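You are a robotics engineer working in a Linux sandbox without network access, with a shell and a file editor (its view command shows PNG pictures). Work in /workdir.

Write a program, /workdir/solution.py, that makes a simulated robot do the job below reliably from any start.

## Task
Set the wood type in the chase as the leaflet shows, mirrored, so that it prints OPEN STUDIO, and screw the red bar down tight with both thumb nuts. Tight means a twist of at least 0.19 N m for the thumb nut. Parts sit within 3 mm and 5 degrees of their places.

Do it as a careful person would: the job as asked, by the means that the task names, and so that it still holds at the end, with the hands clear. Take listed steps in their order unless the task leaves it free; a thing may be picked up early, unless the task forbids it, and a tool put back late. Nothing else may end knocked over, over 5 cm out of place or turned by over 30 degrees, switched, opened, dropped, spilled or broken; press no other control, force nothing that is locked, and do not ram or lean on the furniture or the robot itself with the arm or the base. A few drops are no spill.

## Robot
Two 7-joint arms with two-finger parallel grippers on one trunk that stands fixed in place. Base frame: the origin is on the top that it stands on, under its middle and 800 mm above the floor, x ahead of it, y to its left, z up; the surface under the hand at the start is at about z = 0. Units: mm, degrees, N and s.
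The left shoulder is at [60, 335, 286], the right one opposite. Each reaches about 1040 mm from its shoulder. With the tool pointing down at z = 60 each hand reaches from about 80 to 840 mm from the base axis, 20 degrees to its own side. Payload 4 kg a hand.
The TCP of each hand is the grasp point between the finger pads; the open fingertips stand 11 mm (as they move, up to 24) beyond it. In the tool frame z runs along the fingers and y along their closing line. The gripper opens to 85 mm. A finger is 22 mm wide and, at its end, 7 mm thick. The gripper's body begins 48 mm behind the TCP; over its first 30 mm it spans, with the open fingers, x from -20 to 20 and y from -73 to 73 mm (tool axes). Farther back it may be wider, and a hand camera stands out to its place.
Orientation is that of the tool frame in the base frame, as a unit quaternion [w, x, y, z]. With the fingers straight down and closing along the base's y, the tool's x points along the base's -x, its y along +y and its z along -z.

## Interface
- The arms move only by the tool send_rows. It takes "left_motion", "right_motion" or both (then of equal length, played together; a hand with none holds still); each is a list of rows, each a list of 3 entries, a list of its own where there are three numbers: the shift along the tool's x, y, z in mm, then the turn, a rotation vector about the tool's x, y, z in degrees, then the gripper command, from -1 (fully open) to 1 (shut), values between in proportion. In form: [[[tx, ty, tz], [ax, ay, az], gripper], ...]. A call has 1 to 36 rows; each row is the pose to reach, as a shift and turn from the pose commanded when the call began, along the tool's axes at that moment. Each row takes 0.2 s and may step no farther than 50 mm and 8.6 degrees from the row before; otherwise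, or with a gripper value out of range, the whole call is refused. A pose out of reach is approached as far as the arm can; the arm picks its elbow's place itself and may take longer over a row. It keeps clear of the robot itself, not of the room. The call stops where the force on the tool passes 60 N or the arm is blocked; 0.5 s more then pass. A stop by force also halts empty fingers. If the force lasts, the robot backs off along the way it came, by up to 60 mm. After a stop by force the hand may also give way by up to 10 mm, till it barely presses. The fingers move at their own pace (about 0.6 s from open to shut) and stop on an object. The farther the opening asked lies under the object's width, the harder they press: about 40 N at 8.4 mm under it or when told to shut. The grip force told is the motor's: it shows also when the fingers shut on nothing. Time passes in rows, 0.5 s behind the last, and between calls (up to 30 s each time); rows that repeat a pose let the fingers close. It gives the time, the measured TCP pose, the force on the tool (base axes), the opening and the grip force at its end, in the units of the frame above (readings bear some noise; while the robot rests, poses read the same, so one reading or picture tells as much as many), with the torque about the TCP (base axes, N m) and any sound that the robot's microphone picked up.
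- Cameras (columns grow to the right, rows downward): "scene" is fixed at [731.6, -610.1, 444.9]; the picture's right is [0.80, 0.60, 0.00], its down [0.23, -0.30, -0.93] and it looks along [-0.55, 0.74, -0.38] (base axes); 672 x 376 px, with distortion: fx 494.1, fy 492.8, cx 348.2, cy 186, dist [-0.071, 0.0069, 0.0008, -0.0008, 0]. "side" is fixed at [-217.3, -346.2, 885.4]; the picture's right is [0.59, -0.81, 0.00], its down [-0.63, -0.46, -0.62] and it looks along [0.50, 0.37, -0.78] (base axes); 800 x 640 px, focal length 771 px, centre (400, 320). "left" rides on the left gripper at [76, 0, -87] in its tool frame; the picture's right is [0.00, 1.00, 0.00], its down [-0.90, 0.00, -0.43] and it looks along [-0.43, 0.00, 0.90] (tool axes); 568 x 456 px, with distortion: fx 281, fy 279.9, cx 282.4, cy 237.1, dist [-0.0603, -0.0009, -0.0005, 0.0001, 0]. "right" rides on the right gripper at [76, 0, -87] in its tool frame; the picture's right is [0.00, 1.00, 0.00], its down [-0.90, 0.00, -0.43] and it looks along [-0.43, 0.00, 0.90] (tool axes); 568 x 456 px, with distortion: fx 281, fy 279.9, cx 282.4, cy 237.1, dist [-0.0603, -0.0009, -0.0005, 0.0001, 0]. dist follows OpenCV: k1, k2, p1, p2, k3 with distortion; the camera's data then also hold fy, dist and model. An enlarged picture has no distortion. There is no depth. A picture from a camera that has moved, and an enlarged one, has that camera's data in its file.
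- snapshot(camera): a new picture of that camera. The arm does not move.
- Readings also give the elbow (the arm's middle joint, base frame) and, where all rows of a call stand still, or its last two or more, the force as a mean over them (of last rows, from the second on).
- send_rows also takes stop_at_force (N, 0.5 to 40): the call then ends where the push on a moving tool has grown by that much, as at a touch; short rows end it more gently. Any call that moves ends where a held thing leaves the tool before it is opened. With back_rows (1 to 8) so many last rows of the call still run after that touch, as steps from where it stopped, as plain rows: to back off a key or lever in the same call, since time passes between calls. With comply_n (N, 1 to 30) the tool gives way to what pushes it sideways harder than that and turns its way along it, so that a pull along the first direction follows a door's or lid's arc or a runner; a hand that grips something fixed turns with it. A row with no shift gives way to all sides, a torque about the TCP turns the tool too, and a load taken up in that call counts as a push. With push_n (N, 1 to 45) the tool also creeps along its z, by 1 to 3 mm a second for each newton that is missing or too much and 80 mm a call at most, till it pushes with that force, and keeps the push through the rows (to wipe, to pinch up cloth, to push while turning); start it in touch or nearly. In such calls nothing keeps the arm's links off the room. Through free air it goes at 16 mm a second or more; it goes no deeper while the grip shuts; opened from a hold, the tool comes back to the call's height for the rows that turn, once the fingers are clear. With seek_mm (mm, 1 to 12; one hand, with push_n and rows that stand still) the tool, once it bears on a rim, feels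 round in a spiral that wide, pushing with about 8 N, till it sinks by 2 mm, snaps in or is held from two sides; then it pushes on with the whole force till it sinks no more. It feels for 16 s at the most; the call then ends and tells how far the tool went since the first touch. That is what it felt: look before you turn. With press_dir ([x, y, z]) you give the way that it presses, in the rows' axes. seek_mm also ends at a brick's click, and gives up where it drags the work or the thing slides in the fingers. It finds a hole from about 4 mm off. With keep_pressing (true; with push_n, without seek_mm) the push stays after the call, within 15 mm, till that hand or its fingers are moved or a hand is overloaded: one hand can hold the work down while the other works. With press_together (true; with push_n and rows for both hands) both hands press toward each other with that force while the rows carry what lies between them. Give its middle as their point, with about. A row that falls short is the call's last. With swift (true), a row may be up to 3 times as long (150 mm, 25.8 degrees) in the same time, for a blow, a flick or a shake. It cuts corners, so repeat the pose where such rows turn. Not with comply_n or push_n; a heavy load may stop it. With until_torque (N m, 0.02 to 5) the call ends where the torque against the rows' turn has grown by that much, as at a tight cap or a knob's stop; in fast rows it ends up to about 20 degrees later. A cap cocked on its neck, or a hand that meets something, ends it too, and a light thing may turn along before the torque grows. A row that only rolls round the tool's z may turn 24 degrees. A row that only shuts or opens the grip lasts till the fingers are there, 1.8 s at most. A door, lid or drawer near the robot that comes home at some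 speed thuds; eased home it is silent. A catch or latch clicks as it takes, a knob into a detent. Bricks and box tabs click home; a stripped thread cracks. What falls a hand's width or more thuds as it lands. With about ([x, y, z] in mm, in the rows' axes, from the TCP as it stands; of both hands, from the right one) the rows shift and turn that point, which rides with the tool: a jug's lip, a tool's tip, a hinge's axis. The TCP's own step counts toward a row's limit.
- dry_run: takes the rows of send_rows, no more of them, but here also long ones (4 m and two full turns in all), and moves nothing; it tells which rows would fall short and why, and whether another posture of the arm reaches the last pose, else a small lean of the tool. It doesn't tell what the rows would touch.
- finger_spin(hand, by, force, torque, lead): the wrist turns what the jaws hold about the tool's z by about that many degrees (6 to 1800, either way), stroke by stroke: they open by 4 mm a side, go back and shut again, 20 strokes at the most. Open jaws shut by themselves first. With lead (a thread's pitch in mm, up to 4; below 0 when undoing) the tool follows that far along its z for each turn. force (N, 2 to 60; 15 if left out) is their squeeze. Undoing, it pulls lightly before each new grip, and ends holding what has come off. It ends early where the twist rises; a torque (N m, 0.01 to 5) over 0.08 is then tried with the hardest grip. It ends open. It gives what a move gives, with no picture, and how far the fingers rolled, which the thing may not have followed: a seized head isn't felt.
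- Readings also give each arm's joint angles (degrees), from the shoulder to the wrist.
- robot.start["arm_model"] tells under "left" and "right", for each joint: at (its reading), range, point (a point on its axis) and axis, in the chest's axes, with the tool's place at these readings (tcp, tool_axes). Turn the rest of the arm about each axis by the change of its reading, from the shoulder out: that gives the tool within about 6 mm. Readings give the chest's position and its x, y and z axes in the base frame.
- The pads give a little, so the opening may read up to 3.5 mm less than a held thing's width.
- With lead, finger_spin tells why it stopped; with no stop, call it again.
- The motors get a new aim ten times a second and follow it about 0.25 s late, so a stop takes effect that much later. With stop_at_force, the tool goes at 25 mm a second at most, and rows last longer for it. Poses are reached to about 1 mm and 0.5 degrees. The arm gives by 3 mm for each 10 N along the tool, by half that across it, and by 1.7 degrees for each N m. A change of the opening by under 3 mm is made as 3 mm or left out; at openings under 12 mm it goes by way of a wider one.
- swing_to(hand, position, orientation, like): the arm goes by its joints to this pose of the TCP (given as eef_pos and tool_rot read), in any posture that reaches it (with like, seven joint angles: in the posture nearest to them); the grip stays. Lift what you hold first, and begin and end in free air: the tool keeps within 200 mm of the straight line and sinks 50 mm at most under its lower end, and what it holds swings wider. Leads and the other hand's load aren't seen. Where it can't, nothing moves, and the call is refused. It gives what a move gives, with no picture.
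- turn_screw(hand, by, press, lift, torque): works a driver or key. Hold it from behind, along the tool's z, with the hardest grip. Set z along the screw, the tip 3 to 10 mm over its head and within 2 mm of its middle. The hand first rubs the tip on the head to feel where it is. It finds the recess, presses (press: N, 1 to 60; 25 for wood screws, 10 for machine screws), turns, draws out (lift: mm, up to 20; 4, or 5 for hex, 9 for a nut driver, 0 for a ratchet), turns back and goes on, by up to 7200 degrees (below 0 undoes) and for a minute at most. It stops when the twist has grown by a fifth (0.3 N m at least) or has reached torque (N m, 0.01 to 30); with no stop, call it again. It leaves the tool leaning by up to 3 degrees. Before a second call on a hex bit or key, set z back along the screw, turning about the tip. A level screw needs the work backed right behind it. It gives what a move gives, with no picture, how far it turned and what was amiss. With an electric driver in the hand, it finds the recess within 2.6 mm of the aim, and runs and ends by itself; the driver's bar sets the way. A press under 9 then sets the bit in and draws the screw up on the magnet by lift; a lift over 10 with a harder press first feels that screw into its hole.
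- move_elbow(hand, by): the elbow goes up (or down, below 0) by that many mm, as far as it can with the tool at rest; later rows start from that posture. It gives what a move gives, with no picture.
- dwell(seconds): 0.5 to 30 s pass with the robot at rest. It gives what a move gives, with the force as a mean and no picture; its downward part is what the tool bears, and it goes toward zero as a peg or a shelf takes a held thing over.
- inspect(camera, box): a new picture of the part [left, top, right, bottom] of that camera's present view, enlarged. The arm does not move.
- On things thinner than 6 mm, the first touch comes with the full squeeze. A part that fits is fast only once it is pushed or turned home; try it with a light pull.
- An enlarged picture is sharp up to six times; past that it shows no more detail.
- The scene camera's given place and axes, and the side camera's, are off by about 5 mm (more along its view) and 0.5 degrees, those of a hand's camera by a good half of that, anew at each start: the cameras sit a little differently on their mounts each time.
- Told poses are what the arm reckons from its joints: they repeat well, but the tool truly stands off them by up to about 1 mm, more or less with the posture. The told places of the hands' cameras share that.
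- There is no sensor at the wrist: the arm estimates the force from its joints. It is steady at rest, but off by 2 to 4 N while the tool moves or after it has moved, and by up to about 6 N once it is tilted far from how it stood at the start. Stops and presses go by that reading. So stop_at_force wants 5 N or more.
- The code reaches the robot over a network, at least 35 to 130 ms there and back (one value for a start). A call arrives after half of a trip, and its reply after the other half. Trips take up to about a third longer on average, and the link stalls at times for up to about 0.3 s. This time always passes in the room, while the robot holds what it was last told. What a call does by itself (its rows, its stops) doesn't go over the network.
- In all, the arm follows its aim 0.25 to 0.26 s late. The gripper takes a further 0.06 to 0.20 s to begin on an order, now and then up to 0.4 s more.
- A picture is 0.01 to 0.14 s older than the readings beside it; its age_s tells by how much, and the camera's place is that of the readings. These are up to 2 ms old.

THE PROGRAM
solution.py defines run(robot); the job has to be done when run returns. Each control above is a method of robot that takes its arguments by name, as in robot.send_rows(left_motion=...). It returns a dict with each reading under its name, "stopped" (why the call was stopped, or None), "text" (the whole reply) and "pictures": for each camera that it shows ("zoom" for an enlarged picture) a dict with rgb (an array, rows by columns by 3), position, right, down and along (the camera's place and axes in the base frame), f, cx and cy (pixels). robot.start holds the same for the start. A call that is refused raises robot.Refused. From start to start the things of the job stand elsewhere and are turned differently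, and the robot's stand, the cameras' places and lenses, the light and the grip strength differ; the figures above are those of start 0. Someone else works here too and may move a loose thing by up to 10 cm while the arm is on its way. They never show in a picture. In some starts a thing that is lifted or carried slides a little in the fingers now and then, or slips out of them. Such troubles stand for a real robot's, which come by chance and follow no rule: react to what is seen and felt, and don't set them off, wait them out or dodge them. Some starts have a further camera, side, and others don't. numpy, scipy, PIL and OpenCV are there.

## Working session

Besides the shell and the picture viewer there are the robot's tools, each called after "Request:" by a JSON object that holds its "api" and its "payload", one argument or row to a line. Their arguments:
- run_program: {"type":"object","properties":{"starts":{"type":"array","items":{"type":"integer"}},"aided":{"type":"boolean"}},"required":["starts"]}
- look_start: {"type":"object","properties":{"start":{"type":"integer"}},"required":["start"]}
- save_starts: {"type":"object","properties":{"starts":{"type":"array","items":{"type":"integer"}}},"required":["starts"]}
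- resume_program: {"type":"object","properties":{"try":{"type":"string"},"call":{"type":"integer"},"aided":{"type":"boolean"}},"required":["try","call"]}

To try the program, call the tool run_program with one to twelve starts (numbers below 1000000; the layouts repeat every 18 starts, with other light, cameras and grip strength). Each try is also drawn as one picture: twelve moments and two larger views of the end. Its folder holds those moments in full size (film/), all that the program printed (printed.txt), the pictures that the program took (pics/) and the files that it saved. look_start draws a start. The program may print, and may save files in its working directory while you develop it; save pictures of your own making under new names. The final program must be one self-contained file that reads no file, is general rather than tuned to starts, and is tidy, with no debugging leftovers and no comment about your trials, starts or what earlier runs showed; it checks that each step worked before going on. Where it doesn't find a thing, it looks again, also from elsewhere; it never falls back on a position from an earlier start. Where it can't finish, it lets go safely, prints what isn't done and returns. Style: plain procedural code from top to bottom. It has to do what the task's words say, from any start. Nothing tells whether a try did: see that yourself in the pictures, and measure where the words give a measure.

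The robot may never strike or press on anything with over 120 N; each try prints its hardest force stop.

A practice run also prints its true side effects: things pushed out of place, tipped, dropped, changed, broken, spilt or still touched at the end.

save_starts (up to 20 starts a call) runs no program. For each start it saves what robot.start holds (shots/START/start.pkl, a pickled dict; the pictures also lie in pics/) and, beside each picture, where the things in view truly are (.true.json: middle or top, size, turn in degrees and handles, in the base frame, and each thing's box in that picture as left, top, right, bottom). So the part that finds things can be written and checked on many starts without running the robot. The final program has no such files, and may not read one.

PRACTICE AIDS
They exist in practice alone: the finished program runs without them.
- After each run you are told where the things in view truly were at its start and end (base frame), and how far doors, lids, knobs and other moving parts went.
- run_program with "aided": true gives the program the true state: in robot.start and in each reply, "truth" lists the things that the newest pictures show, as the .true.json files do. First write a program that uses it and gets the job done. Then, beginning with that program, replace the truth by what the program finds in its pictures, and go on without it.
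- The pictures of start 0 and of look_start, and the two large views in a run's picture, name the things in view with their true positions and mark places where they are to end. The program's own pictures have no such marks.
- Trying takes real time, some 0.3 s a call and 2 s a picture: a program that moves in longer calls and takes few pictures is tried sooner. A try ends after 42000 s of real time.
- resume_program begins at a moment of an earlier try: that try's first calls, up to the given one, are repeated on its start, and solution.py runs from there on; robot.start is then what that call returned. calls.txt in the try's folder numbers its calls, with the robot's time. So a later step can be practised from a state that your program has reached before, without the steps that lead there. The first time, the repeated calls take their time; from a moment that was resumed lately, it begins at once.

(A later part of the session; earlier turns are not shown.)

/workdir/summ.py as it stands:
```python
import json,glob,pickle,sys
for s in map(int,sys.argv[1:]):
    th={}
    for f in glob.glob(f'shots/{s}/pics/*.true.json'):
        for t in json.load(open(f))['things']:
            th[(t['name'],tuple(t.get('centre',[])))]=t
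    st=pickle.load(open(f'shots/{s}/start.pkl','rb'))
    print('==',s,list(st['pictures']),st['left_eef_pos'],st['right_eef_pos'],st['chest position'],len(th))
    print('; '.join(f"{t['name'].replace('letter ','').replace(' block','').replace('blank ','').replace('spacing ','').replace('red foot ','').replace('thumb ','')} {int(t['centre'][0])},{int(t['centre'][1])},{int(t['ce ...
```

View /workdir/tmp/m.png

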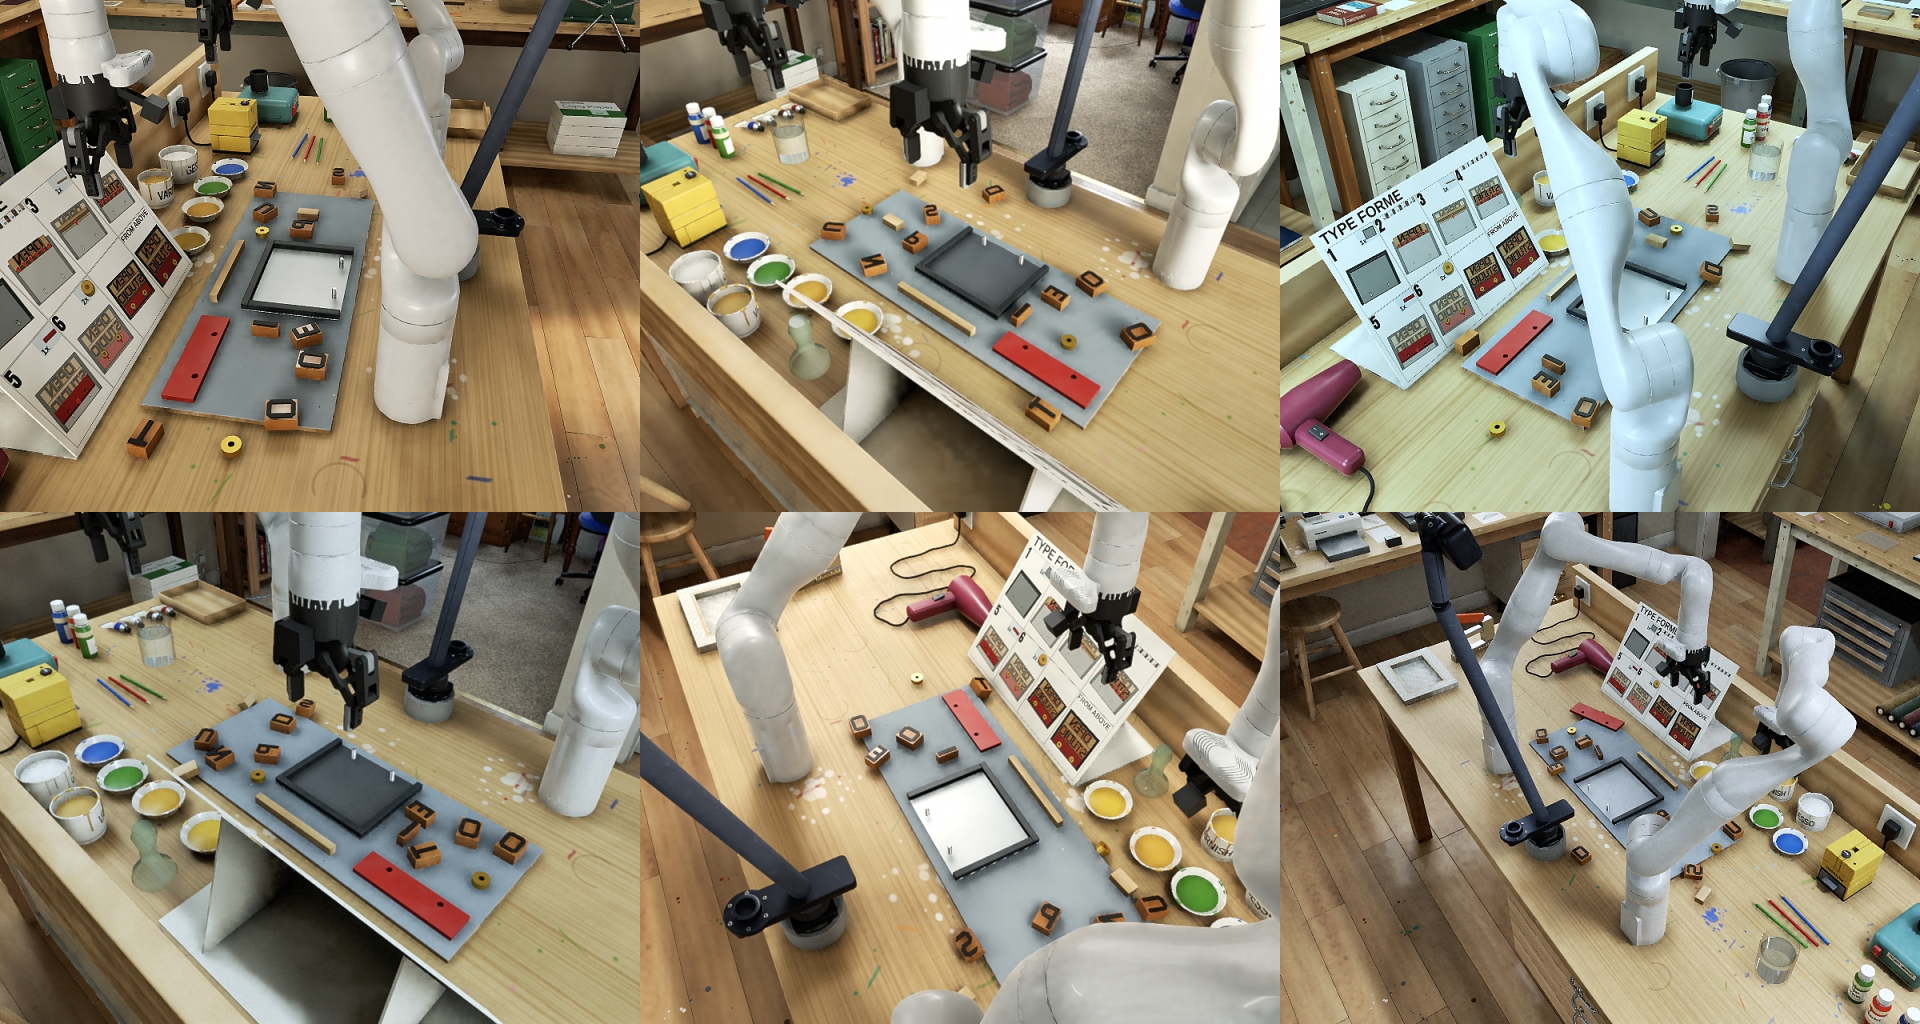

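```bash
cd /workdir; cat > solution.py <<'E'
import numpy as np, time
from scipy.spatial.transform import Rotation as Rot
def quat(R):
    q = Rot.from_matrix(R).as_quat(); return [q[3], q[0], q[1], q[2]]
def run(robot):
    D = np.diag([-1., 1, -1])
    t=time.time()
    r = robot.swing_to(hand='left', position=[300, 560, 300], orientation=quat(D))
    print(r['text'], time.time()-t); t=time.time()
    R = Rot.from_euler('y', -35, degrees=True).as_matrix() @ D
    r = robot.swing_to(hand='right', position=[330, 180, 260], orientation=quat(R))
    print(time.time()-t); t=time.time()
    r = robot.snapshot(camera='right')
    print(time.time()-t); t=time.time()
    robot.inspect(camera="right", box=[100, 40, 470, 340])
    print(time.time()-t); t=time.time()
    r = robot.send_rows(right_motion=[[[0,0,-10*i],[0,0,0],1] for i in range(1,4)])
    print(r['text'], list(r['pictures']), time.time()-t); t=time.time()
    r = robot.send_rows(right_motion=[[[0,0,0],[0,0,0],1] for i in range(36)])
    print(r['time'], time.time()-t); t=time.time()
    r = robot.snapshot(camera='right')
    r = robot.dry_run(right_motion=[[[0,0,900],[0,0,0],1]])
    print(r['text'], list(r), time.time()-t); t=time.time()
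E
```

```text
(no output)
```

Request:
{"api": "run_program", "payload": {
  "starts": [0]
}}

```text
start 0: the program ran to its end; ended at 29 s after 8 calls; force stops 0; side effects: none; picture: runs/004_start0/film.png
truly, at the start (base frame, mm): blank spacer middle [344.0, -52.0, 17.0], turned 133.0 degrees; letter o block middle [140.0, 306.0, 17.0], turned -4.0 degrees; letter p block middle [284.0, -61.0, 21.0], turned 101.0 degrees; letter e block middle [224.0, 261.0, 21.0], turned -63.0 degrees; letter n block middle [378.0, -145.0, 21.0], turned -74.0 degrees; blank spacer middle [173.0, -252.0, 8.0], turned 175.0 degrees; letter s block middle [74.0, -160.0, 12.0], turned 57.0 degrees; letter t block middle [281.0, 310.0, 21.0], turned -90.0 degrees; letter u block middle [400.0, -75.0, 21.0], turned -164.0 degrees; letter d block middle [170.0, -129.0, 21.0], turned -12.0 degrees; letter i block middle [441.0, 298.0, 7.0], turned -142.0 degrees; letter o block middle [217.0, 396.0, 21.0], turned -99.0 degrees; spacing strip middle [385.0, 100.0, 17.0], turned -90.0 degrees; red foot bar middle [367.0, 312.0, 14.0], turned -90.0 degrees; thumb nut middle [291.0, 255.0, 16.0], turned -103.0 degrees; thumb nut middle [319.0, -189.0, 16.0], turned -69.0 degrees
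truly, at the end (base frame, mm): blank spacer middle [344.0, -52.0, 17.0], turned 133.0 degrees; letter o block middle [140.0, 306.0, 17.0], turned -4.0 degrees; letter p block middle [284.0, -61.0, 21.0], turned 101.0 degrees; letter e block middle [224.0, 261.0, 21.0], turned -63.0 degrees; letter n block middle [378.0, -145.0, 21.0], turned -74.0 degrees; blank spacer middle [173.0, -252.0, 8.0], turned 175.0 degrees; letter s block middle [74.0, -160.0, 12.0], turned 57.0 degrees; letter t block middle [281.0, 310.0, 21.0], turned -90.0 degrees; letter u block middle [400.0, -75.0, 21.0], turned -164.0 degrees; letter d block middle [170.0, -129.0, 21.0], turned -12.0 degrees; letter i block middle [441.0, 298.0, 7.0], turned -142.0 degrees; letter o block middle [217.0, 396.0, 21.0], turned -99.0 degrees; spacing strip middle [385.0, 100.0, 17.0], turned -90.0 degrees; red foot bar middle [367.0, 312.0, 14.0], turned -90.0 degrees; thumb nut middle [291.0, 255.0, 16.0], turned -103.0 degrees; thumb nut middle [319.0, -189.0, 16.0], turned -69.0 degrees
time: 14.8
left_eef_pos: [300.5, 560.1, 299.6]
left_tool_rot: [-0.001, 0.0, 1.0, -0.001]
left_force: [-0.4, -0.7, 0.4]
left_moment: [0.19, 0.06, 0.1]
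left_finger_gap: 85.2
left_grip_force: 0.1
left_joint angles: [-26.4, 4.4, 19.1, 103.7, -1.5, 72.4, -134.1]
left_elbow: [87.9, 350.1, 704.9]
right_eef_pos: [414.5, -199.9, 329.6]
right_tool_rot: [0.001, 0.0, 1.0, 0.001]
right_force: [0.0, -0.1, 0.0]
right_moment: [-0.01, 0.01, 0.01]
right_finger_gap: 85.2
right_grip_force: 0.1
right_joint angles: [-30.2, 22.3, -71.3, 90.4, 21.3, 82.5, 137.4]
right_elbow: [188.0, -415.9, 677.0]
chest position: [-0.1, -0.0, 285.8]
chest axes: [[1.0, 0.0, 0.0], [0.0, 1.0, 0.0], [0.0, 0.0, 1.0]] 9.89859414100647
3.506009817123413
0.9648847579956055
0.4977073669433594
time: 20.8
left_eef_pos: [300.5, 560.1, 299.6]
left_tool_rot: [-0.001, 0.0, 1.0, -0.001]
left_force: [-0.3, -0.6, 0.5]
left_moment: [0.18, 0.08, 0.1]
left_finger_gap: 85.2
left_grip_force: 0.1
left_joint angles: [-26.4, 4.4, 19.1, 103.6, -1.5, 72.4, -134.1]
left_elbow: [87.9, 350.1, 704.9]
right_eef_pos: [312.6, 179.8, 285.0]
right_tool_rot: [0.3, 0.0, 0.954, 0.001]
right_force: [2.5, -0.7, -1.5]
right_moment: [0.21, 0.12, -0.02]
right_finger_gap: 0.0
right_grip_force: 30.1
right_joint angles: [64.3, 34.7, -30.0, 77.7, 53.1, 78.2, 75.4]
right_elbow: [168.9, -118.9, 633.1]
right joints allow a turn about the tool's z of: [290.0, -100.0]
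chest position: [-0.1, -0.0, 285.8]
chest axes: [[1.0, 0.0, 0.0], [0.0, 1.0, 0.0], [0.0, 0.0, 1.0]] [] 0.8553667068481445
28.6 6.210940837860107
right hand would fall short: row 1 (row 1: joint 4 at its end (1 is at the shoulder); short by 247.0 mm and 0.0 degrees; no clear posture reaches the last pose from here) ['stopped', 'text', 'right hand would fall short', 'pictures'] 1.0017375946044922
```

```bash
cd /workdir; ls runs/004_start0/pics; python3 -c "
import cv2,numpy as np
d='runs/004_start0/pics/'
import glob
fs=sorted(glob.glob(d+'00[1-9]*.png'))
ims=[cv2.imread(f) for f in fs]
ims=[cv2.resize(i,(568,456)) for i in ims]
cv2.imwrite('tmp/m.png',np.hstack([cv2.rotate(i,cv2.ROTATE_180) for i in ims]))
"
```

```text
000_left.json
000_left.png
000_right.json
000_right.png
000_scene.json
000_scene.png
000_side.json
000_side.png
004_right.json
004_right.png
005_zoom.json
005_zoom.png
010_right.json
010_right.png
```

View /workdir/tmp/m.png

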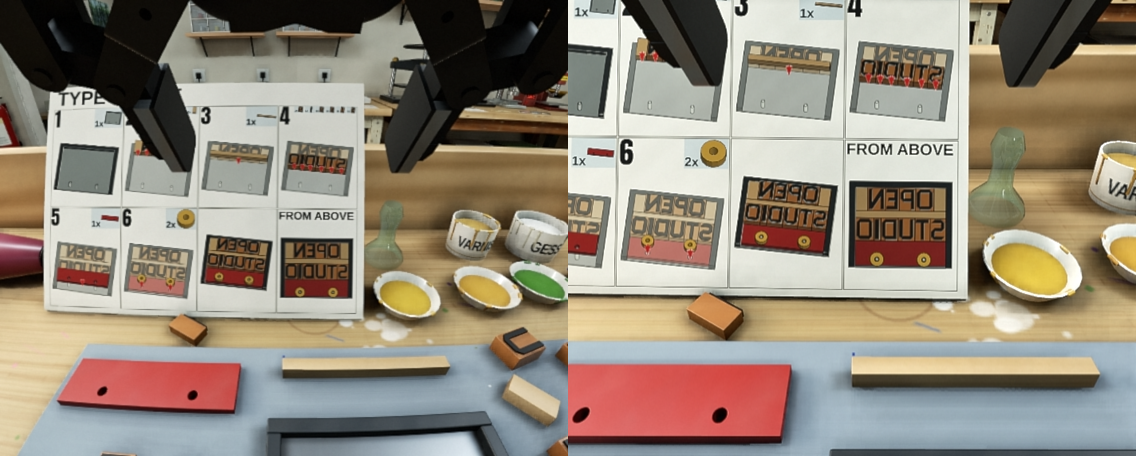

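```bash
cd /workdir; mkdir -p dev; cat > dev/base0.py <<'E'
import numpy as np, time, pickle
from scipy.spatial.transform import Rotation as Rot
DOWN = np.diag([-1., 1, -1])
S = {}
def rot(axis, deg):
    return Rot.from_euler(axis, deg, degrees=True).as_matrix()
def frame(R, p):
    T = np.eye(4); T[:3, :3] = R; T[:3, 3] = p; return T
def tool(hand):
    r = S['r']; w, x, y, z = r[hand + '_tool_rot']
    return frame(Rot.from_quat([x, y, z, w]).as_matrix(), r[hand + '_eef_pos'])
def quat(R):
    q = Rot.from_matrix(R).as_quat(); return [q[3], q[0], q[1], q[2]]
def grip(w):
    return float(np.clip(1 - 2 * w / 85, -1, 1))
def go(hand, T, w=85, step=45, **kw):
    for _ in range(6):
        D = np.linalg.inv(tool(hand)) @ T
        v = Rot.from_matrix(D[:3, :3]).as_rotvec(degrees=True)
        n = int(max(np.linalg.norm(D[:3, 3]) / step, np.linalg.norm(v) / 8)) + 1
        rows = [[list(D[:3, 3] * i / n), list(v * i / n), grip(w)] for i in range(1, min(n, 36) + 1)]
        S['r'] = r = S['robot'].send_rows(**{hand + '_motion': rows}, **kw)
        if n <= 36 or r['stopped']: break
    E = np.linalg.inv(tool(hand)) @ T
    if S.get('v'): print(hand, 't%.1f' % r['time'], np.round(T[:3, 3]), 'err', np.round(E[:3, 3], 1), np.round(Rot.from_matrix(E[:3, :3]).as_rotvec(degrees=True), 1), 'q', np.round(r[hand + '_joint angles']), r['stopped'] or '')
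    return r
def project(c, P):
    d = np.asarray(P, float) - c['position']
    return np.stack([c['cx'] + c['f'] * (d @ c['right']) / (d @ c['along']), c['cy'] + c['f'] * (d @ c['down']) / (d @ c['along'])], -1)
def handcam(hand):
    T = tool(hand); R = T[:3, :3]; c = dict(S['robot'].start['pictures'][hand])
    c.update(position=T[:3, 3] + R @ [76, 0, -87], right=R @ [0, 1, 0], down=R @ [-.903, 0, -.43], along=R @ [-.43, 0, .903]); return c
def zoom(hand, P, k, tag):
    u, v = project(handcam(hand), P); a, b = 284 / k, 228 / k
    u = np.clip(u, a, 568 - a); v = np.clip(v, b, 456 - b)
    r = S['robot'].inspect(camera=hand, box=[int(u - a), int(v - b), int(u + a), int(v + b)])
    S.setdefault('pics', []).append(dict(r['pictures']['zoom'], tool=tool(hand), tag=tag, hand=hand, P=P))
def over(P, h, yaw=0, tilt=0):
    R = rot('z', yaw) @ rot('y', tilt) @ DOWN
    return frame(R, np.array([P[0], P[1], h]) - R @ [76, 0, -87])
E
cat dev/base0.py > solution.py; cat >> solution.py <<'E'
def run(robot):
    S['robot'] = robot; S['r'] = robot.start; S['v'] = 1
    go('left', frame(rot('z', 45) @ DOWN, [350, 650, 300]))
    for n, x, y in [('u',387,-101),('sp',452,-149),('n',432,-240),('p',360,-250),('d',280,-190),('s',187,-203),('sp2',140,-276),('nut',473,-91)]:
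        go('right', over((max(x,260), y), 230))
        zoom('right', [x, y, 25], 3.5, n)
    for n, x, y in [('e',247,196),('i',331,196),('t',331,260),('o',247,260)]:
        go('right', over((x, y), 230))
        zoom('right', [x, y, 25], 3.5, n)
    go('right', over((380, 230), 300)); zoom('right', [417, 262, 18], 2.2, 'bar')
    for x, y, yaw in [(290, 50, 0), (200, 50, 0), (290, -50, 90), (290, 150, -90), (290, 50, -90), (330, 50, -150)]:
        go('right', over((x, y), 290, yaw))
        zoom('right', [290, 50, 12], 1.7, 'chase')
        for d in (-42, 42): zoom('right', [240, 50 + d, 25], 6, 'stud')
        for dx, dy in ((-80,-90),(-80,90),(80,-90),(80,90)): zoom('right', [290+dx, 50 + dy, 20], 6, 'corner')
    pickle.dump(S['pics'], open('pics.pkl', 'wb'))
E
```

```text
(no output)
```

Request:
{"api": "run_program", "payload": {
  "starts": [7]
}}

```text
start 7: the program ran to its end; ended at 43 s after 75 calls; force stops 0; side effects: none; picture: runs/005_start7/film.png
truly, at the start (base frame, mm): blank spacer middle [452.0, -149.0, 17.0], turned 139.0 degrees; letter o block middle [247.0, 260.0, 21.0], turned -90.0 degrees; letter p block middle [360.0, -250.0, 21.0], turned -170.0 degrees; letter e block middle [247.0, 196.0, 21.0], turned -90.0 degrees; letter n block middle [432.0, -240.0, 21.0], turned -69.0 degrees; blank spacer middle [140.0, -276.0, 8.0], turned -122.0 degrees; letter s block middle [187.0, -203.0, 16.0], turned -93.0 degrees; letter t block middle [331.0, 260.0, 21.0], turned -90.0 degrees; letter u block middle [387.0, -101.0, 21.0], turned 172.0 degrees; letter d block middle [280.0, -190.0, 21.0], turned -104.0 degrees; letter i block middle [331.0, 196.0, 21.0], turned -90.0 degrees; letter o block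 middle [247.0, 324.0, 21.0], turned -90.0 degrees; spacing strip middle [435.0, 50.0, 17.0], turned -90.0 degrees; red foot bar middle [417.0, 262.0, 14.0], turned -90.0 degrees; thumb nut middle [423.0, 438.0, 7.0], turned -70.0 degrees; thumb nut middle [473.0, -91.0, 11.0], turned -21.0 degrees
truly, at the end (base frame, mm): blank spacer middle [452.0, -149.0, 17.0], turned 139.0 degrees; letter o block middle [247.0, 260.0, 21.0], turned -90.0 degrees; letter p block middle [360.0, -250.0, 21.0], turned -170.0 degrees; letter e block middle [247.0, 196.0, 21.0], turned -90.0 degrees; letter n block middle [432.0, -240.0, 21.0], turned -69.0 degrees; blank spacer middle [140.0, -276.0, 8.0], turned -122.0 degrees; letter s block middle [187.0, -203.0, 16.0], turned -93.0 degrees; letter t block middle [331.0, 260.0, 21.0], turned -90.0 degrees; letter u block middle [387.0, -101.0, 21.0], turned 172.0 degrees; letter d block middle [280.0, -190.0, 21.0], turned -104.0 degrees; letter i block middle [331.0, 196.0, 21.0], turned -90.0 degrees; letter o block middle [247.0, 324.0, 21.0], turned -90.0 degrees; spacing strip middle [435.0, 50.0, 17.0], turned -90.0 degrees; red foot bar middle [417.0, 262.0, 14.0], turned -90.0 degrees; thumb nut middle [423.0, 438.0, 7.0], turned -70.0 degrees; thumb nut middle [473.0, -91.0, 11.0], turned -21.0 degrees
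left t3.8 [350. 650. 300.] err [-0.6  1.2  0.6] [-0.   0.1 -0.3] q [-65.  19. -24.  86.   8.  76. 176.] 
right t6.3 [ 463. -101.  143.] err [0.2 1.4 0.2] [0.  0.1 0. ] q [ -2.  42. -52.  96.  37.  61. 119.] 
right t8.2 [ 528. -149.  143.] err [-0.7 -1.5  0.3] [0.  0.1 0. ] q [ -7.  46. -51.  88.  38.  65. 128.] 
right t9.7 [ 508. -240.  143.] err [-0.   0.5  0.2] [ 0.2 -0.2  0. ] q [-21.  42. -53.  97.  37.  61. 136.] 
right t11.1 [ 436. -250.  143.] err [ 0.  -0.1  0.1] [-0.1  0.1  0. ] q [-26.  34. -56. 111.  36.  54. 133.] 
right t13.2 [ 356. -190.  143.] err [ 0.9 -0.3 -0.2] [-0.1  0.   0. ] q [-18.  28. -58. 121.  33.  48. 120.] 
right t14.2 [ 336. -203.  143.] err [ 0.2  0.7 -0.2] [-0.1  0.1  0.1] q [-21.  26. -60. 125.  32.  46. 121.] 
right t15.4 [ 336. -276.  143.] err [-0.6 -0.5 -0.2] [0.1 0.  0.1] q [-39.  24. -64. 128.  31.  45. 134.] 
right t18.2 [549. -91. 143.] err [ 1.3  1.5 -0.6] [ 0.1 -0.3 -0.3] q [  1.  50. -49.  78.  38.  69. 127.] 
right t20.8 [323. 196. 143.] err [-1.7 -0.2 -0.8] [-0.3  0.2  0.1] q [ 44.  53. -44.  67.  36.  73.  94.] 
right t22.8 [407. 196. 143.] err [ 0.6 -0.3 -0.3] [ 0.3 -0.3  0. ] q [ 40.  59. -45.  55.  38.  79. 104.] 
right t24.0 [407. 260. 143.] err [ 0.   0.4 -0.2] [-0.3 -0.  -0.1] q [ 50.  67. -42.  32.  38.  89. 109.] 
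right t25.2 [323. 260. 143.] err [-0.1  0.9 -0.5] [0.2 0.5 0.2] q [ 52.  60. -43.  50.  37.  80.  96.] 
right t26.8 [456. 230. 213.] err [ 0.1 -0.7 -0.8] [ 0.1 -0.3 -0.2] q [ 50.  66. -41.  16.  37. 101. 119.] 
right t29.1 [366.  50. 203.] err [0.5 1.2 1.2] [0.2 0.2 0.1] q [ 21.  39. -51.  86.  31.  70. 103.] 
right t31.3 [276.  50. 203.] err [-0.6 -0.7  0. ] [-0.3  0.1 -0.1] q [ 27.  33. -52.  96.  29.  66.  93.] 
right t35.4 [290.  26. 203.] err [ 0.2  1.1 -0.3] [0.2 0.2 0.2] q [ 13.  47. -80.  98.  47.  77. 169.] 
right t38.3 [290.  74. 203.] err [-34. -21.  -1.] [  -0.2    0.2 -149.4] q [  22.   80. -120.   97.   75.  117.  175.] 
right t40.1 [290. -26. 203.] err [52.3 28.1 -1. ] [  -0.2   -0.  -149.5] q [  22.   80. -120.   98.   75.  117.  175.] 
right t41.9 [264.  12. 203.] err [ 6.1 30.3 -0.8] [ -0.2   0.2 -89. ] q [  22.   80. -120.   98.   75.  117.  175.]
```

```bash
cd /workdir; ls runs/005_start7; python3 -c "
import cv2,numpy as np,pickle
P=pickle.load(open('runs/005_start7/pics.pkl','rb'))
ims=[cv2.rotate(p['rgb'][40:420,94:474,::-1],cv2.ROTATE_180) for p in P[:12]]
cv2.imwrite('tmp/m.png',np.vstack([np.hstack(ims[i*4:i*4+4]) for i in range(3)]))
"
```

```text
calls.txt
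film
film.png
pics
pics.pkl
printed.txt
solution.py
```

View /workdir/tmp/m.png

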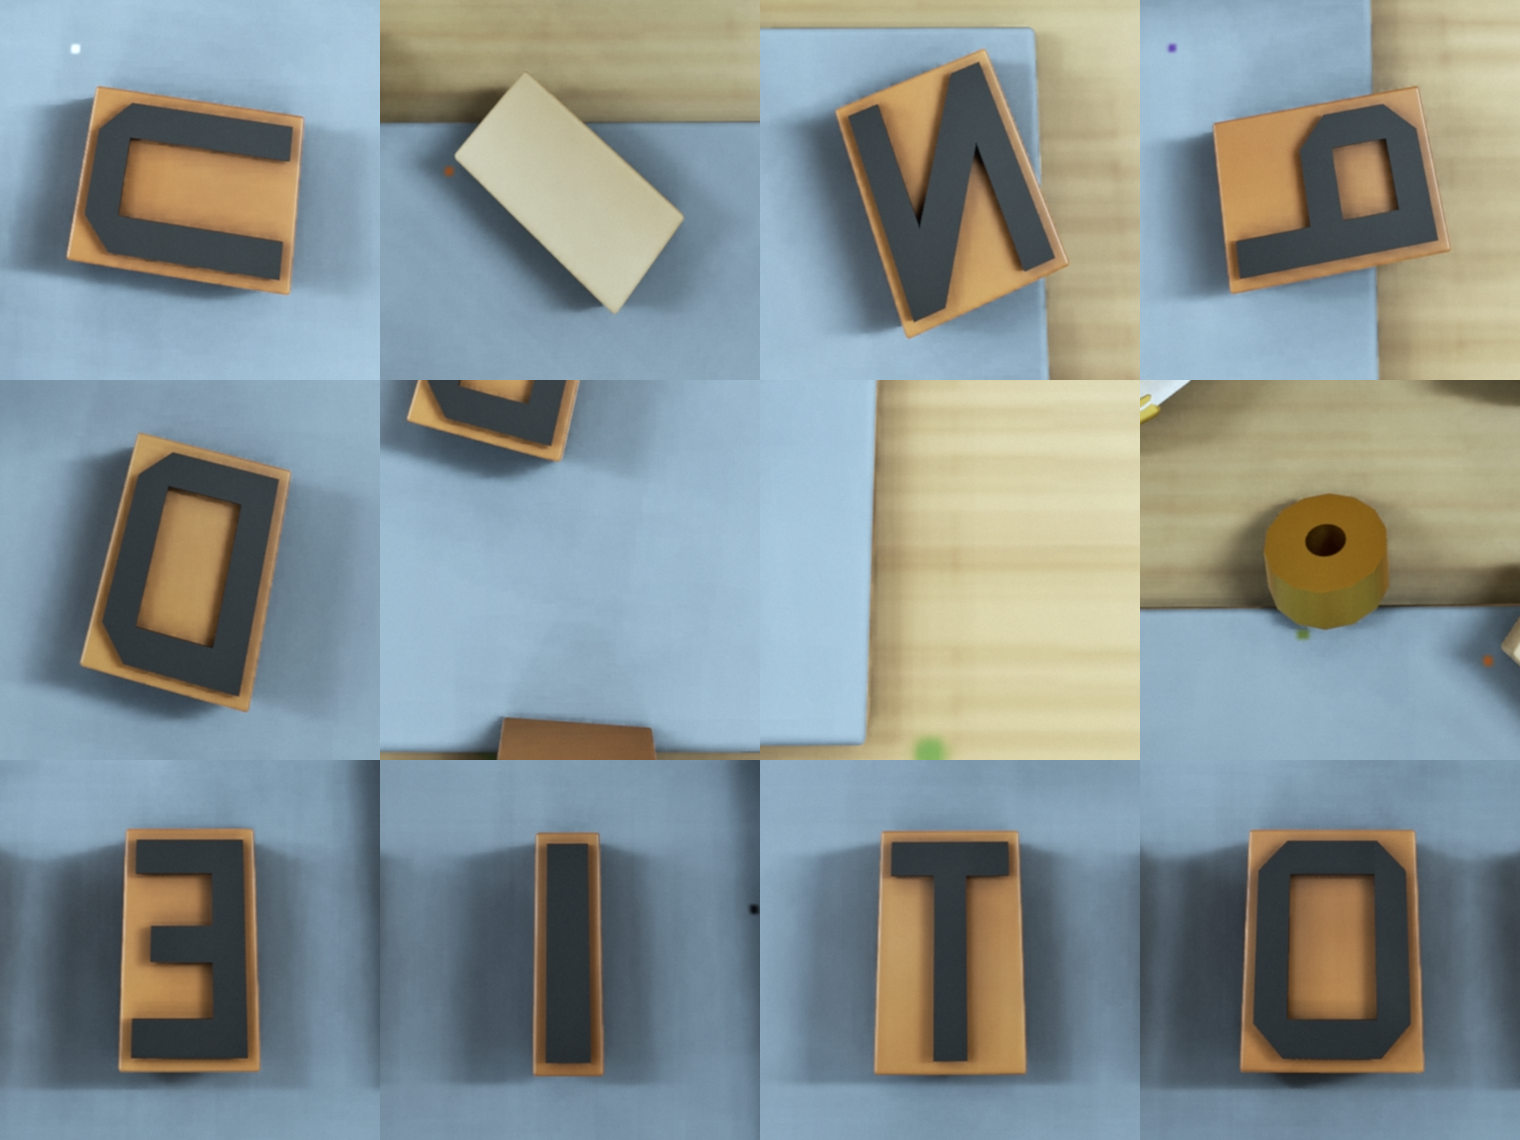

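```bash
cd /workdir; python3 -c "
import cv2,numpy as np,pickle
P=pickle.load(open('runs/005_start7/pics.pkl','rb'))
print([(i,p['tag']) for i,p in enumerate(P) if p['tag'] in ('bar','chase')])
ims=[cv2.resize(P[i]['rgb'][:,:,::-1],(568,456)) for i in (12,13,20,21,23,27)]
cv2.imwrite('tmp/m.png',np.vstack([np.hstack(ims[i*3:i*3+3]) for i in range(2)]))
"
```

```text
[(12, 'bar'), (13, 'chase'), (20, 'chase'), (27, 'chase'), (34, 'chase'), (41, 'chase'), (48, 'chase')]
```

View /workdir/tmp/m.png

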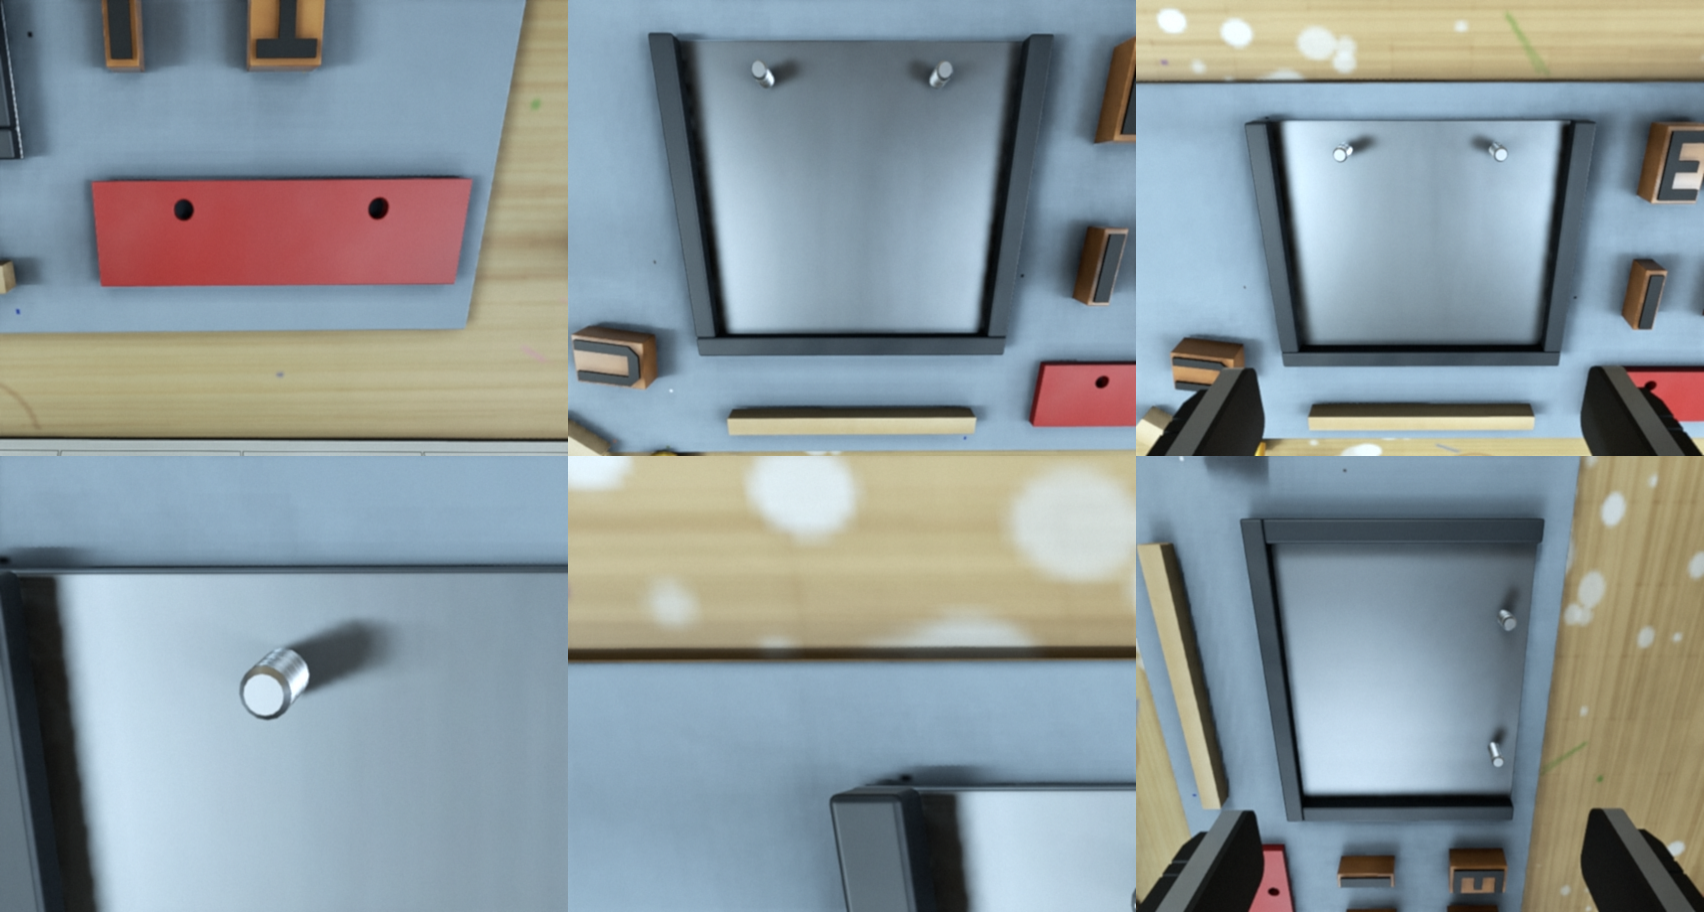

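```bash
cd /workdir
cat > dev/rect.py <<'E'
import cv2,numpy as np,pickle
def project(c, P):
    d = np.asarray(P, float) - c['position']
    return np.stack([c['cx'] + c['f'] * (d @ c['right']) / (d @ c['along']), c['cy'] + c['f'] * (d @ c['down']) / (d @ c['along'])], -1)
def rect(c,o,ex,ey,w,h,s):
    u,v=np.meshgrid((np.arange(int(w*s))+.5)/s-w/2, h/2-(np.arange(int(h*s))+.5)/s)
    uv=project(c,np.array(o)+u[...,None]*ex+v[...,None]*ey).astype(np.float32)-0.5
    return cv2.remap(c['rgb'],uv[...,0],uv[...,1],cv2.INTER_CUBIC)
E
python3 - <<'E'
import sys; sys.path.insert(0,'dev')
from rect import *
P=pickle.load(open('runs/005_start7/pics.pkl','rb'))
yaws=dict(u=172,n=-69,p=-170,d=-104,e=-90,i=-90,t=-90,o=-90)
np.set_printoptions(precision=1,suppress=True,linewidth=200)
for p in P[:12]:
    if p['tag'] not in yaws: continue
    a=np.radians(yaws[p['tag']]); ex=np.array([np.cos(a),np.sin(a),0]); ey=np.array([-np.sin(a),np.cos(a),0])
    im=rect(p,[p['P'][0],p['P'][1],32],ex,ey,60,60,10).astype(float)
    m=((im.max(2)<95)&(im[...,0]<im[...,2]+8)&(im[...,2]-im[...,0]<22)).astype(np.uint8)
    m=cv2.morphologyEx(m,cv2.MORPH_OPEN,np.ones((7,7)))
    n,l,st,ce=cv2.connectedComponentsWithStats(m); k=1+np.argmax(st[1:,4]); m=(l==k).astype(np.uint8)
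    cs,_=cv2.findContours(m,cv2.RETR_CCOMP,cv2.CHAIN_APPROX_NONE)
    x,y,w,h=st[k,:4]; print(p['tag'],'size',w/10,h/10,'off',(x+w/2-300)/10,(300-y-h/2)/10)
    for c in cs:
        if len(c)<50: continue
        q=cv2.approxPolyDP(c,6,True)[:,0]; print('   ',' '.join('(%.1f,%.1f)'%((a+.5-x-w/2)/10,(y+h/2-b-.5)/10) for a,b in q))
E
```

```text
u size 26.3 37.7 off 2.75 0.55
    (-13.0,18.7) (-12.9,-13.2) (-7.4,-18.7) (7.6,-18.6) (13.1,-12.7) (12.9,18.7) (7.1,18.6) (7.0,-12.3) (4.5,-12.8) (-6.8,-12.3) (-7.2,18.3)
n size 28.5 37.8 off -0.85 -2.7
    (13.7,18.8) (7.8,18.6) (-7.2,-3.2) (-8.1,-1.1) (-8.4,18.4) (-14.2,18.4) (-13.8,-18.8) (-7.9,-18.6) (6.8,3.0) (8.0,-0.6) (8.3,-18.4) (14.2,-18.4)
p size 25.3 37.7 off 2.85 -0.25
    (-7.1,18.7) (-12.5,13.1) (-12.3,0.9) (-7.0,-4.4) (6.1,-4.6) (6.6,-18.7) (12.2,-18.8) (12.5,18.6)
    (6.4,12.4) (6.1,1.6) (-6.5,1.9) (-6.1,12.5)
d size 27.4 37.8 off 1.1 -2.4
    (13.2,18.9) (-8.2,18.6) (-13.4,13.2) (-13.4,-13.2) (-7.8,-18.9) (13.7,-18.4)
    (7.0,12.8) (7.5,-12.2) (-7.0,-12.8) (-7.5,12.2)
e size 21.3 37.7 off 0.35 -3.15
    (10.3,18.7) (-10.4,18.6) (-10.4,12.9) (4.4,12.5) (4.5,3.5) (-7.0,2.9) (-7.3,-0.9) (-7.0,-2.9) (4.2,-3.2) (4.7,-6.2) (4.4,-12.6) (-10.2,-12.9) (-10.2,-18.7) (10.5,-18.6)
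i size 8.2 37.7 off 0.2 -2.95
    (-4.0,18.5) (-3.8,-18.7) (4.0,-18.5) (3.9,18.4)
t size 23.2 37.7 off 0.3 -2.95
    (11.2,18.7) (-11.6,18.4) (-11.4,12.9) (-3.8,12.7) (-3.0,11.7) (-2.5,-18.8) (3.0,-18.6) (3.1,12.3) (11.2,12.9)
o size 29.4 37.7 off 0.3 -3.05
    (-8.9,18.7) (-14.6,13.3) (-14.4,-13.3) (-8.9,-18.7) (9.2,-18.6) (14.6,-13.2) (14.4,13.2) (8.8,18.8)
    (-8.1,12.7) (8.3,12.5) (8.3,-12.6) (-8.4,-12.5)
```

```bash
cd /workdir; cat > dev/m1.py <<'E'
import sys; sys.path.insert(0,'dev')
from rect import *
P=pickle.load(open('runs/005_start7/pics.pkl','rb'))
X=np.array([1.,0,0]);Y=np.array([0,1.,0])
out=[]
for i,z in ((13,24),(20,24),(27,24)):
    im=rect(P[i],[290,50,z],-Y,X,220,200,2.5)[...,::-1].copy()
    for k in range(-100,101,10):
        cv2.line(im,(int((110-k)*2.5),0),(int((110-k)*2.5),8 if k%50 else 20),(0,0,255),1)
        cv2.line(im,(0,int((100-k)*2.5)),(8 if k%50 else 20,int((100-k)*2.5)),(0,0,255),1)
    out.append(im)
ims=[cv2.resize(P[i]['rgb'][:,:,::-1],(550,440)) for i in (14,25,30)]
cv2.imwrite('tmp/m.png',np.vstack([np.hstack(out),np.hstack(ims)]))
E
python3 dev/m1.py
```

```text
(no output)
```

View /workdir/tmp/m.png

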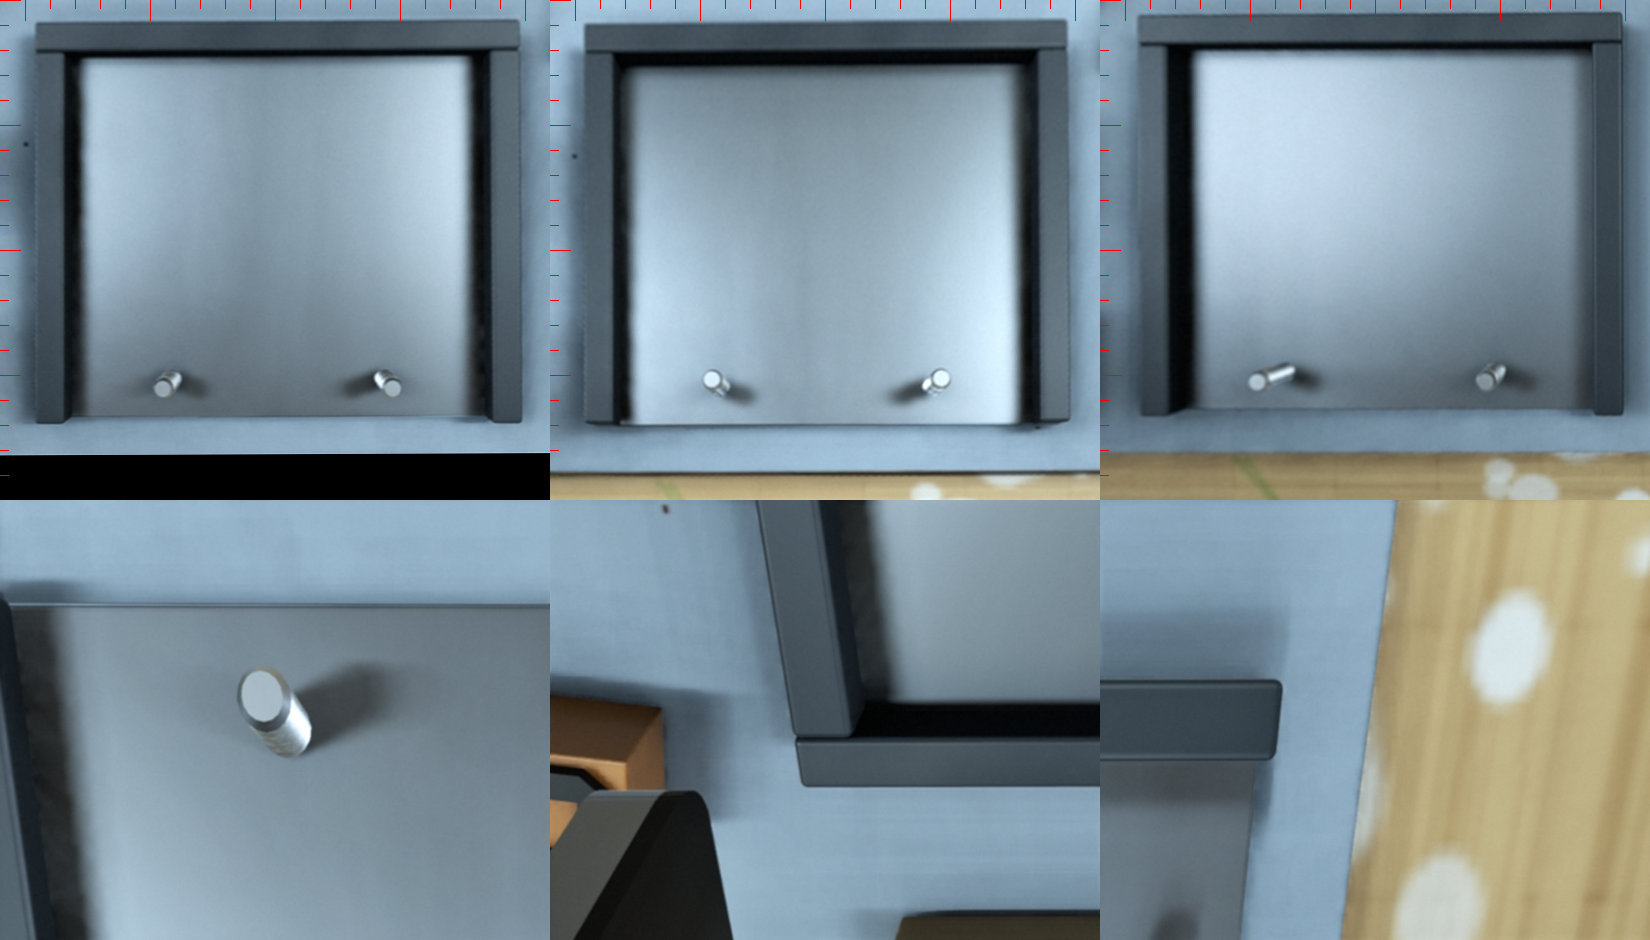

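```bash
cd /workdir; cat dev/base0.py > solution.py; cat >> solution.py <<'E'
def run(robot):
    S['robot'] = robot; S['r'] = robot.start; S['v'] = 1
    for h in ('left', 'right'):
        t0 = S['r']['time']
        S['r'] = r = robot.move_elbow(hand=h, by=300); print(h, r['time'] - t0, r[h + '_joint angles'], r[h + '_elbow'], r['text'].splitlines()[-1][:200], r['stopped'])
    go('left', frame(rot('z', 80) @ DOWN, [330, 420, 330]))
    go('left', frame(rot('z', 160) @ DOWN, [300, 600, 330]))
    for yaw in (-45, -90, -135, -180, -225, -260):
        go('right', frame(rot('z', yaw) @ DOWN, [290, 50, 200]))
        zoom('right', [290, 50, 12], 1.6, 'chase')
        for d in (-42, 42): zoom('right', [240, 50 + d, 25], 6, 'stud')
    for yaw, tilt in ((-180, 0), (-180, 25), (-90, 25), (-90, -20), (-30, -25)):
        R = rot('z', yaw) @ rot('y', tilt) @ DOWN
        a = R @ np.array([-.15, 0, 1]); T = frame(R, np.array([290, 50, 12]) - a * 290 - R @ [76, 0, -87])
        go('right', T)
        zoom('right', [290, 50, 12], 1.6, 'chase')
        for d in (-42, 42): zoom('right', [240, 50 + d, 25], 6, 'stud')
    go('right', frame(rot('z', -120) @ DOWN, [300, -50, 300]))
    go('right', frame(rot('z', -180) @ DOWN, [300, -0, 300])); zoom('right', [0, 0, 100], 1.2, 'mast')
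    go('right', frame(rot('z', -180) @ DOWN, [300, -150, 300])); zoom('right', [0, 0, 100], 1.2, 'mast')
    go('right', frame(rot('z', -150) @ DOWN, [200, -130, 100]))
    go('right', frame(rot('z', -90) @ DOWN, [150, -100, 100]))
    go('right', frame(rot('z', -90) @ DOWN, [60, -90, 100]))
    go('right', frame(rot('z', -90) @ DOWN, [150, -100, 100]))
    go('right', frame(rot('z', -120) @ rot('x', 0) @ DOWN, [250, -200, 70]))
    go('right', frame(rot('y', 20) @ rot('z', -120) @ DOWN, [190, -280, 70]))
    go('right', frame(rot('y', 35) @ rot('z', -120) @ DOWN, [150, -300, 70]))
    go('right', frame(rot('x', 30) @ rot('z', -150) @ DOWN, [320, -300, 70]))
    go('right', frame(rot('x', -30) @ rot('z', -150) @ DOWN, [320, -300, 70]))
    go('right', frame(rot('z', -150) @ DOWN, [320, -300, 150]))
    go('right', frame(rot('z', -90) @ DOWN, [290, 50, 150]))
    go('right', frame(rot('z', -90) @ DOWN, [200, 300, 100]))
    go('right', frame(rot('z', -90) @ DOWN, [130, 306, 80]))
    go('right', frame(rot('z', -90) @ DOWN, [290, 50, 150]))
    pickle.dump(S['pics'], open('pics.pkl', 'wb'))
E
```

```text
(no output)
```

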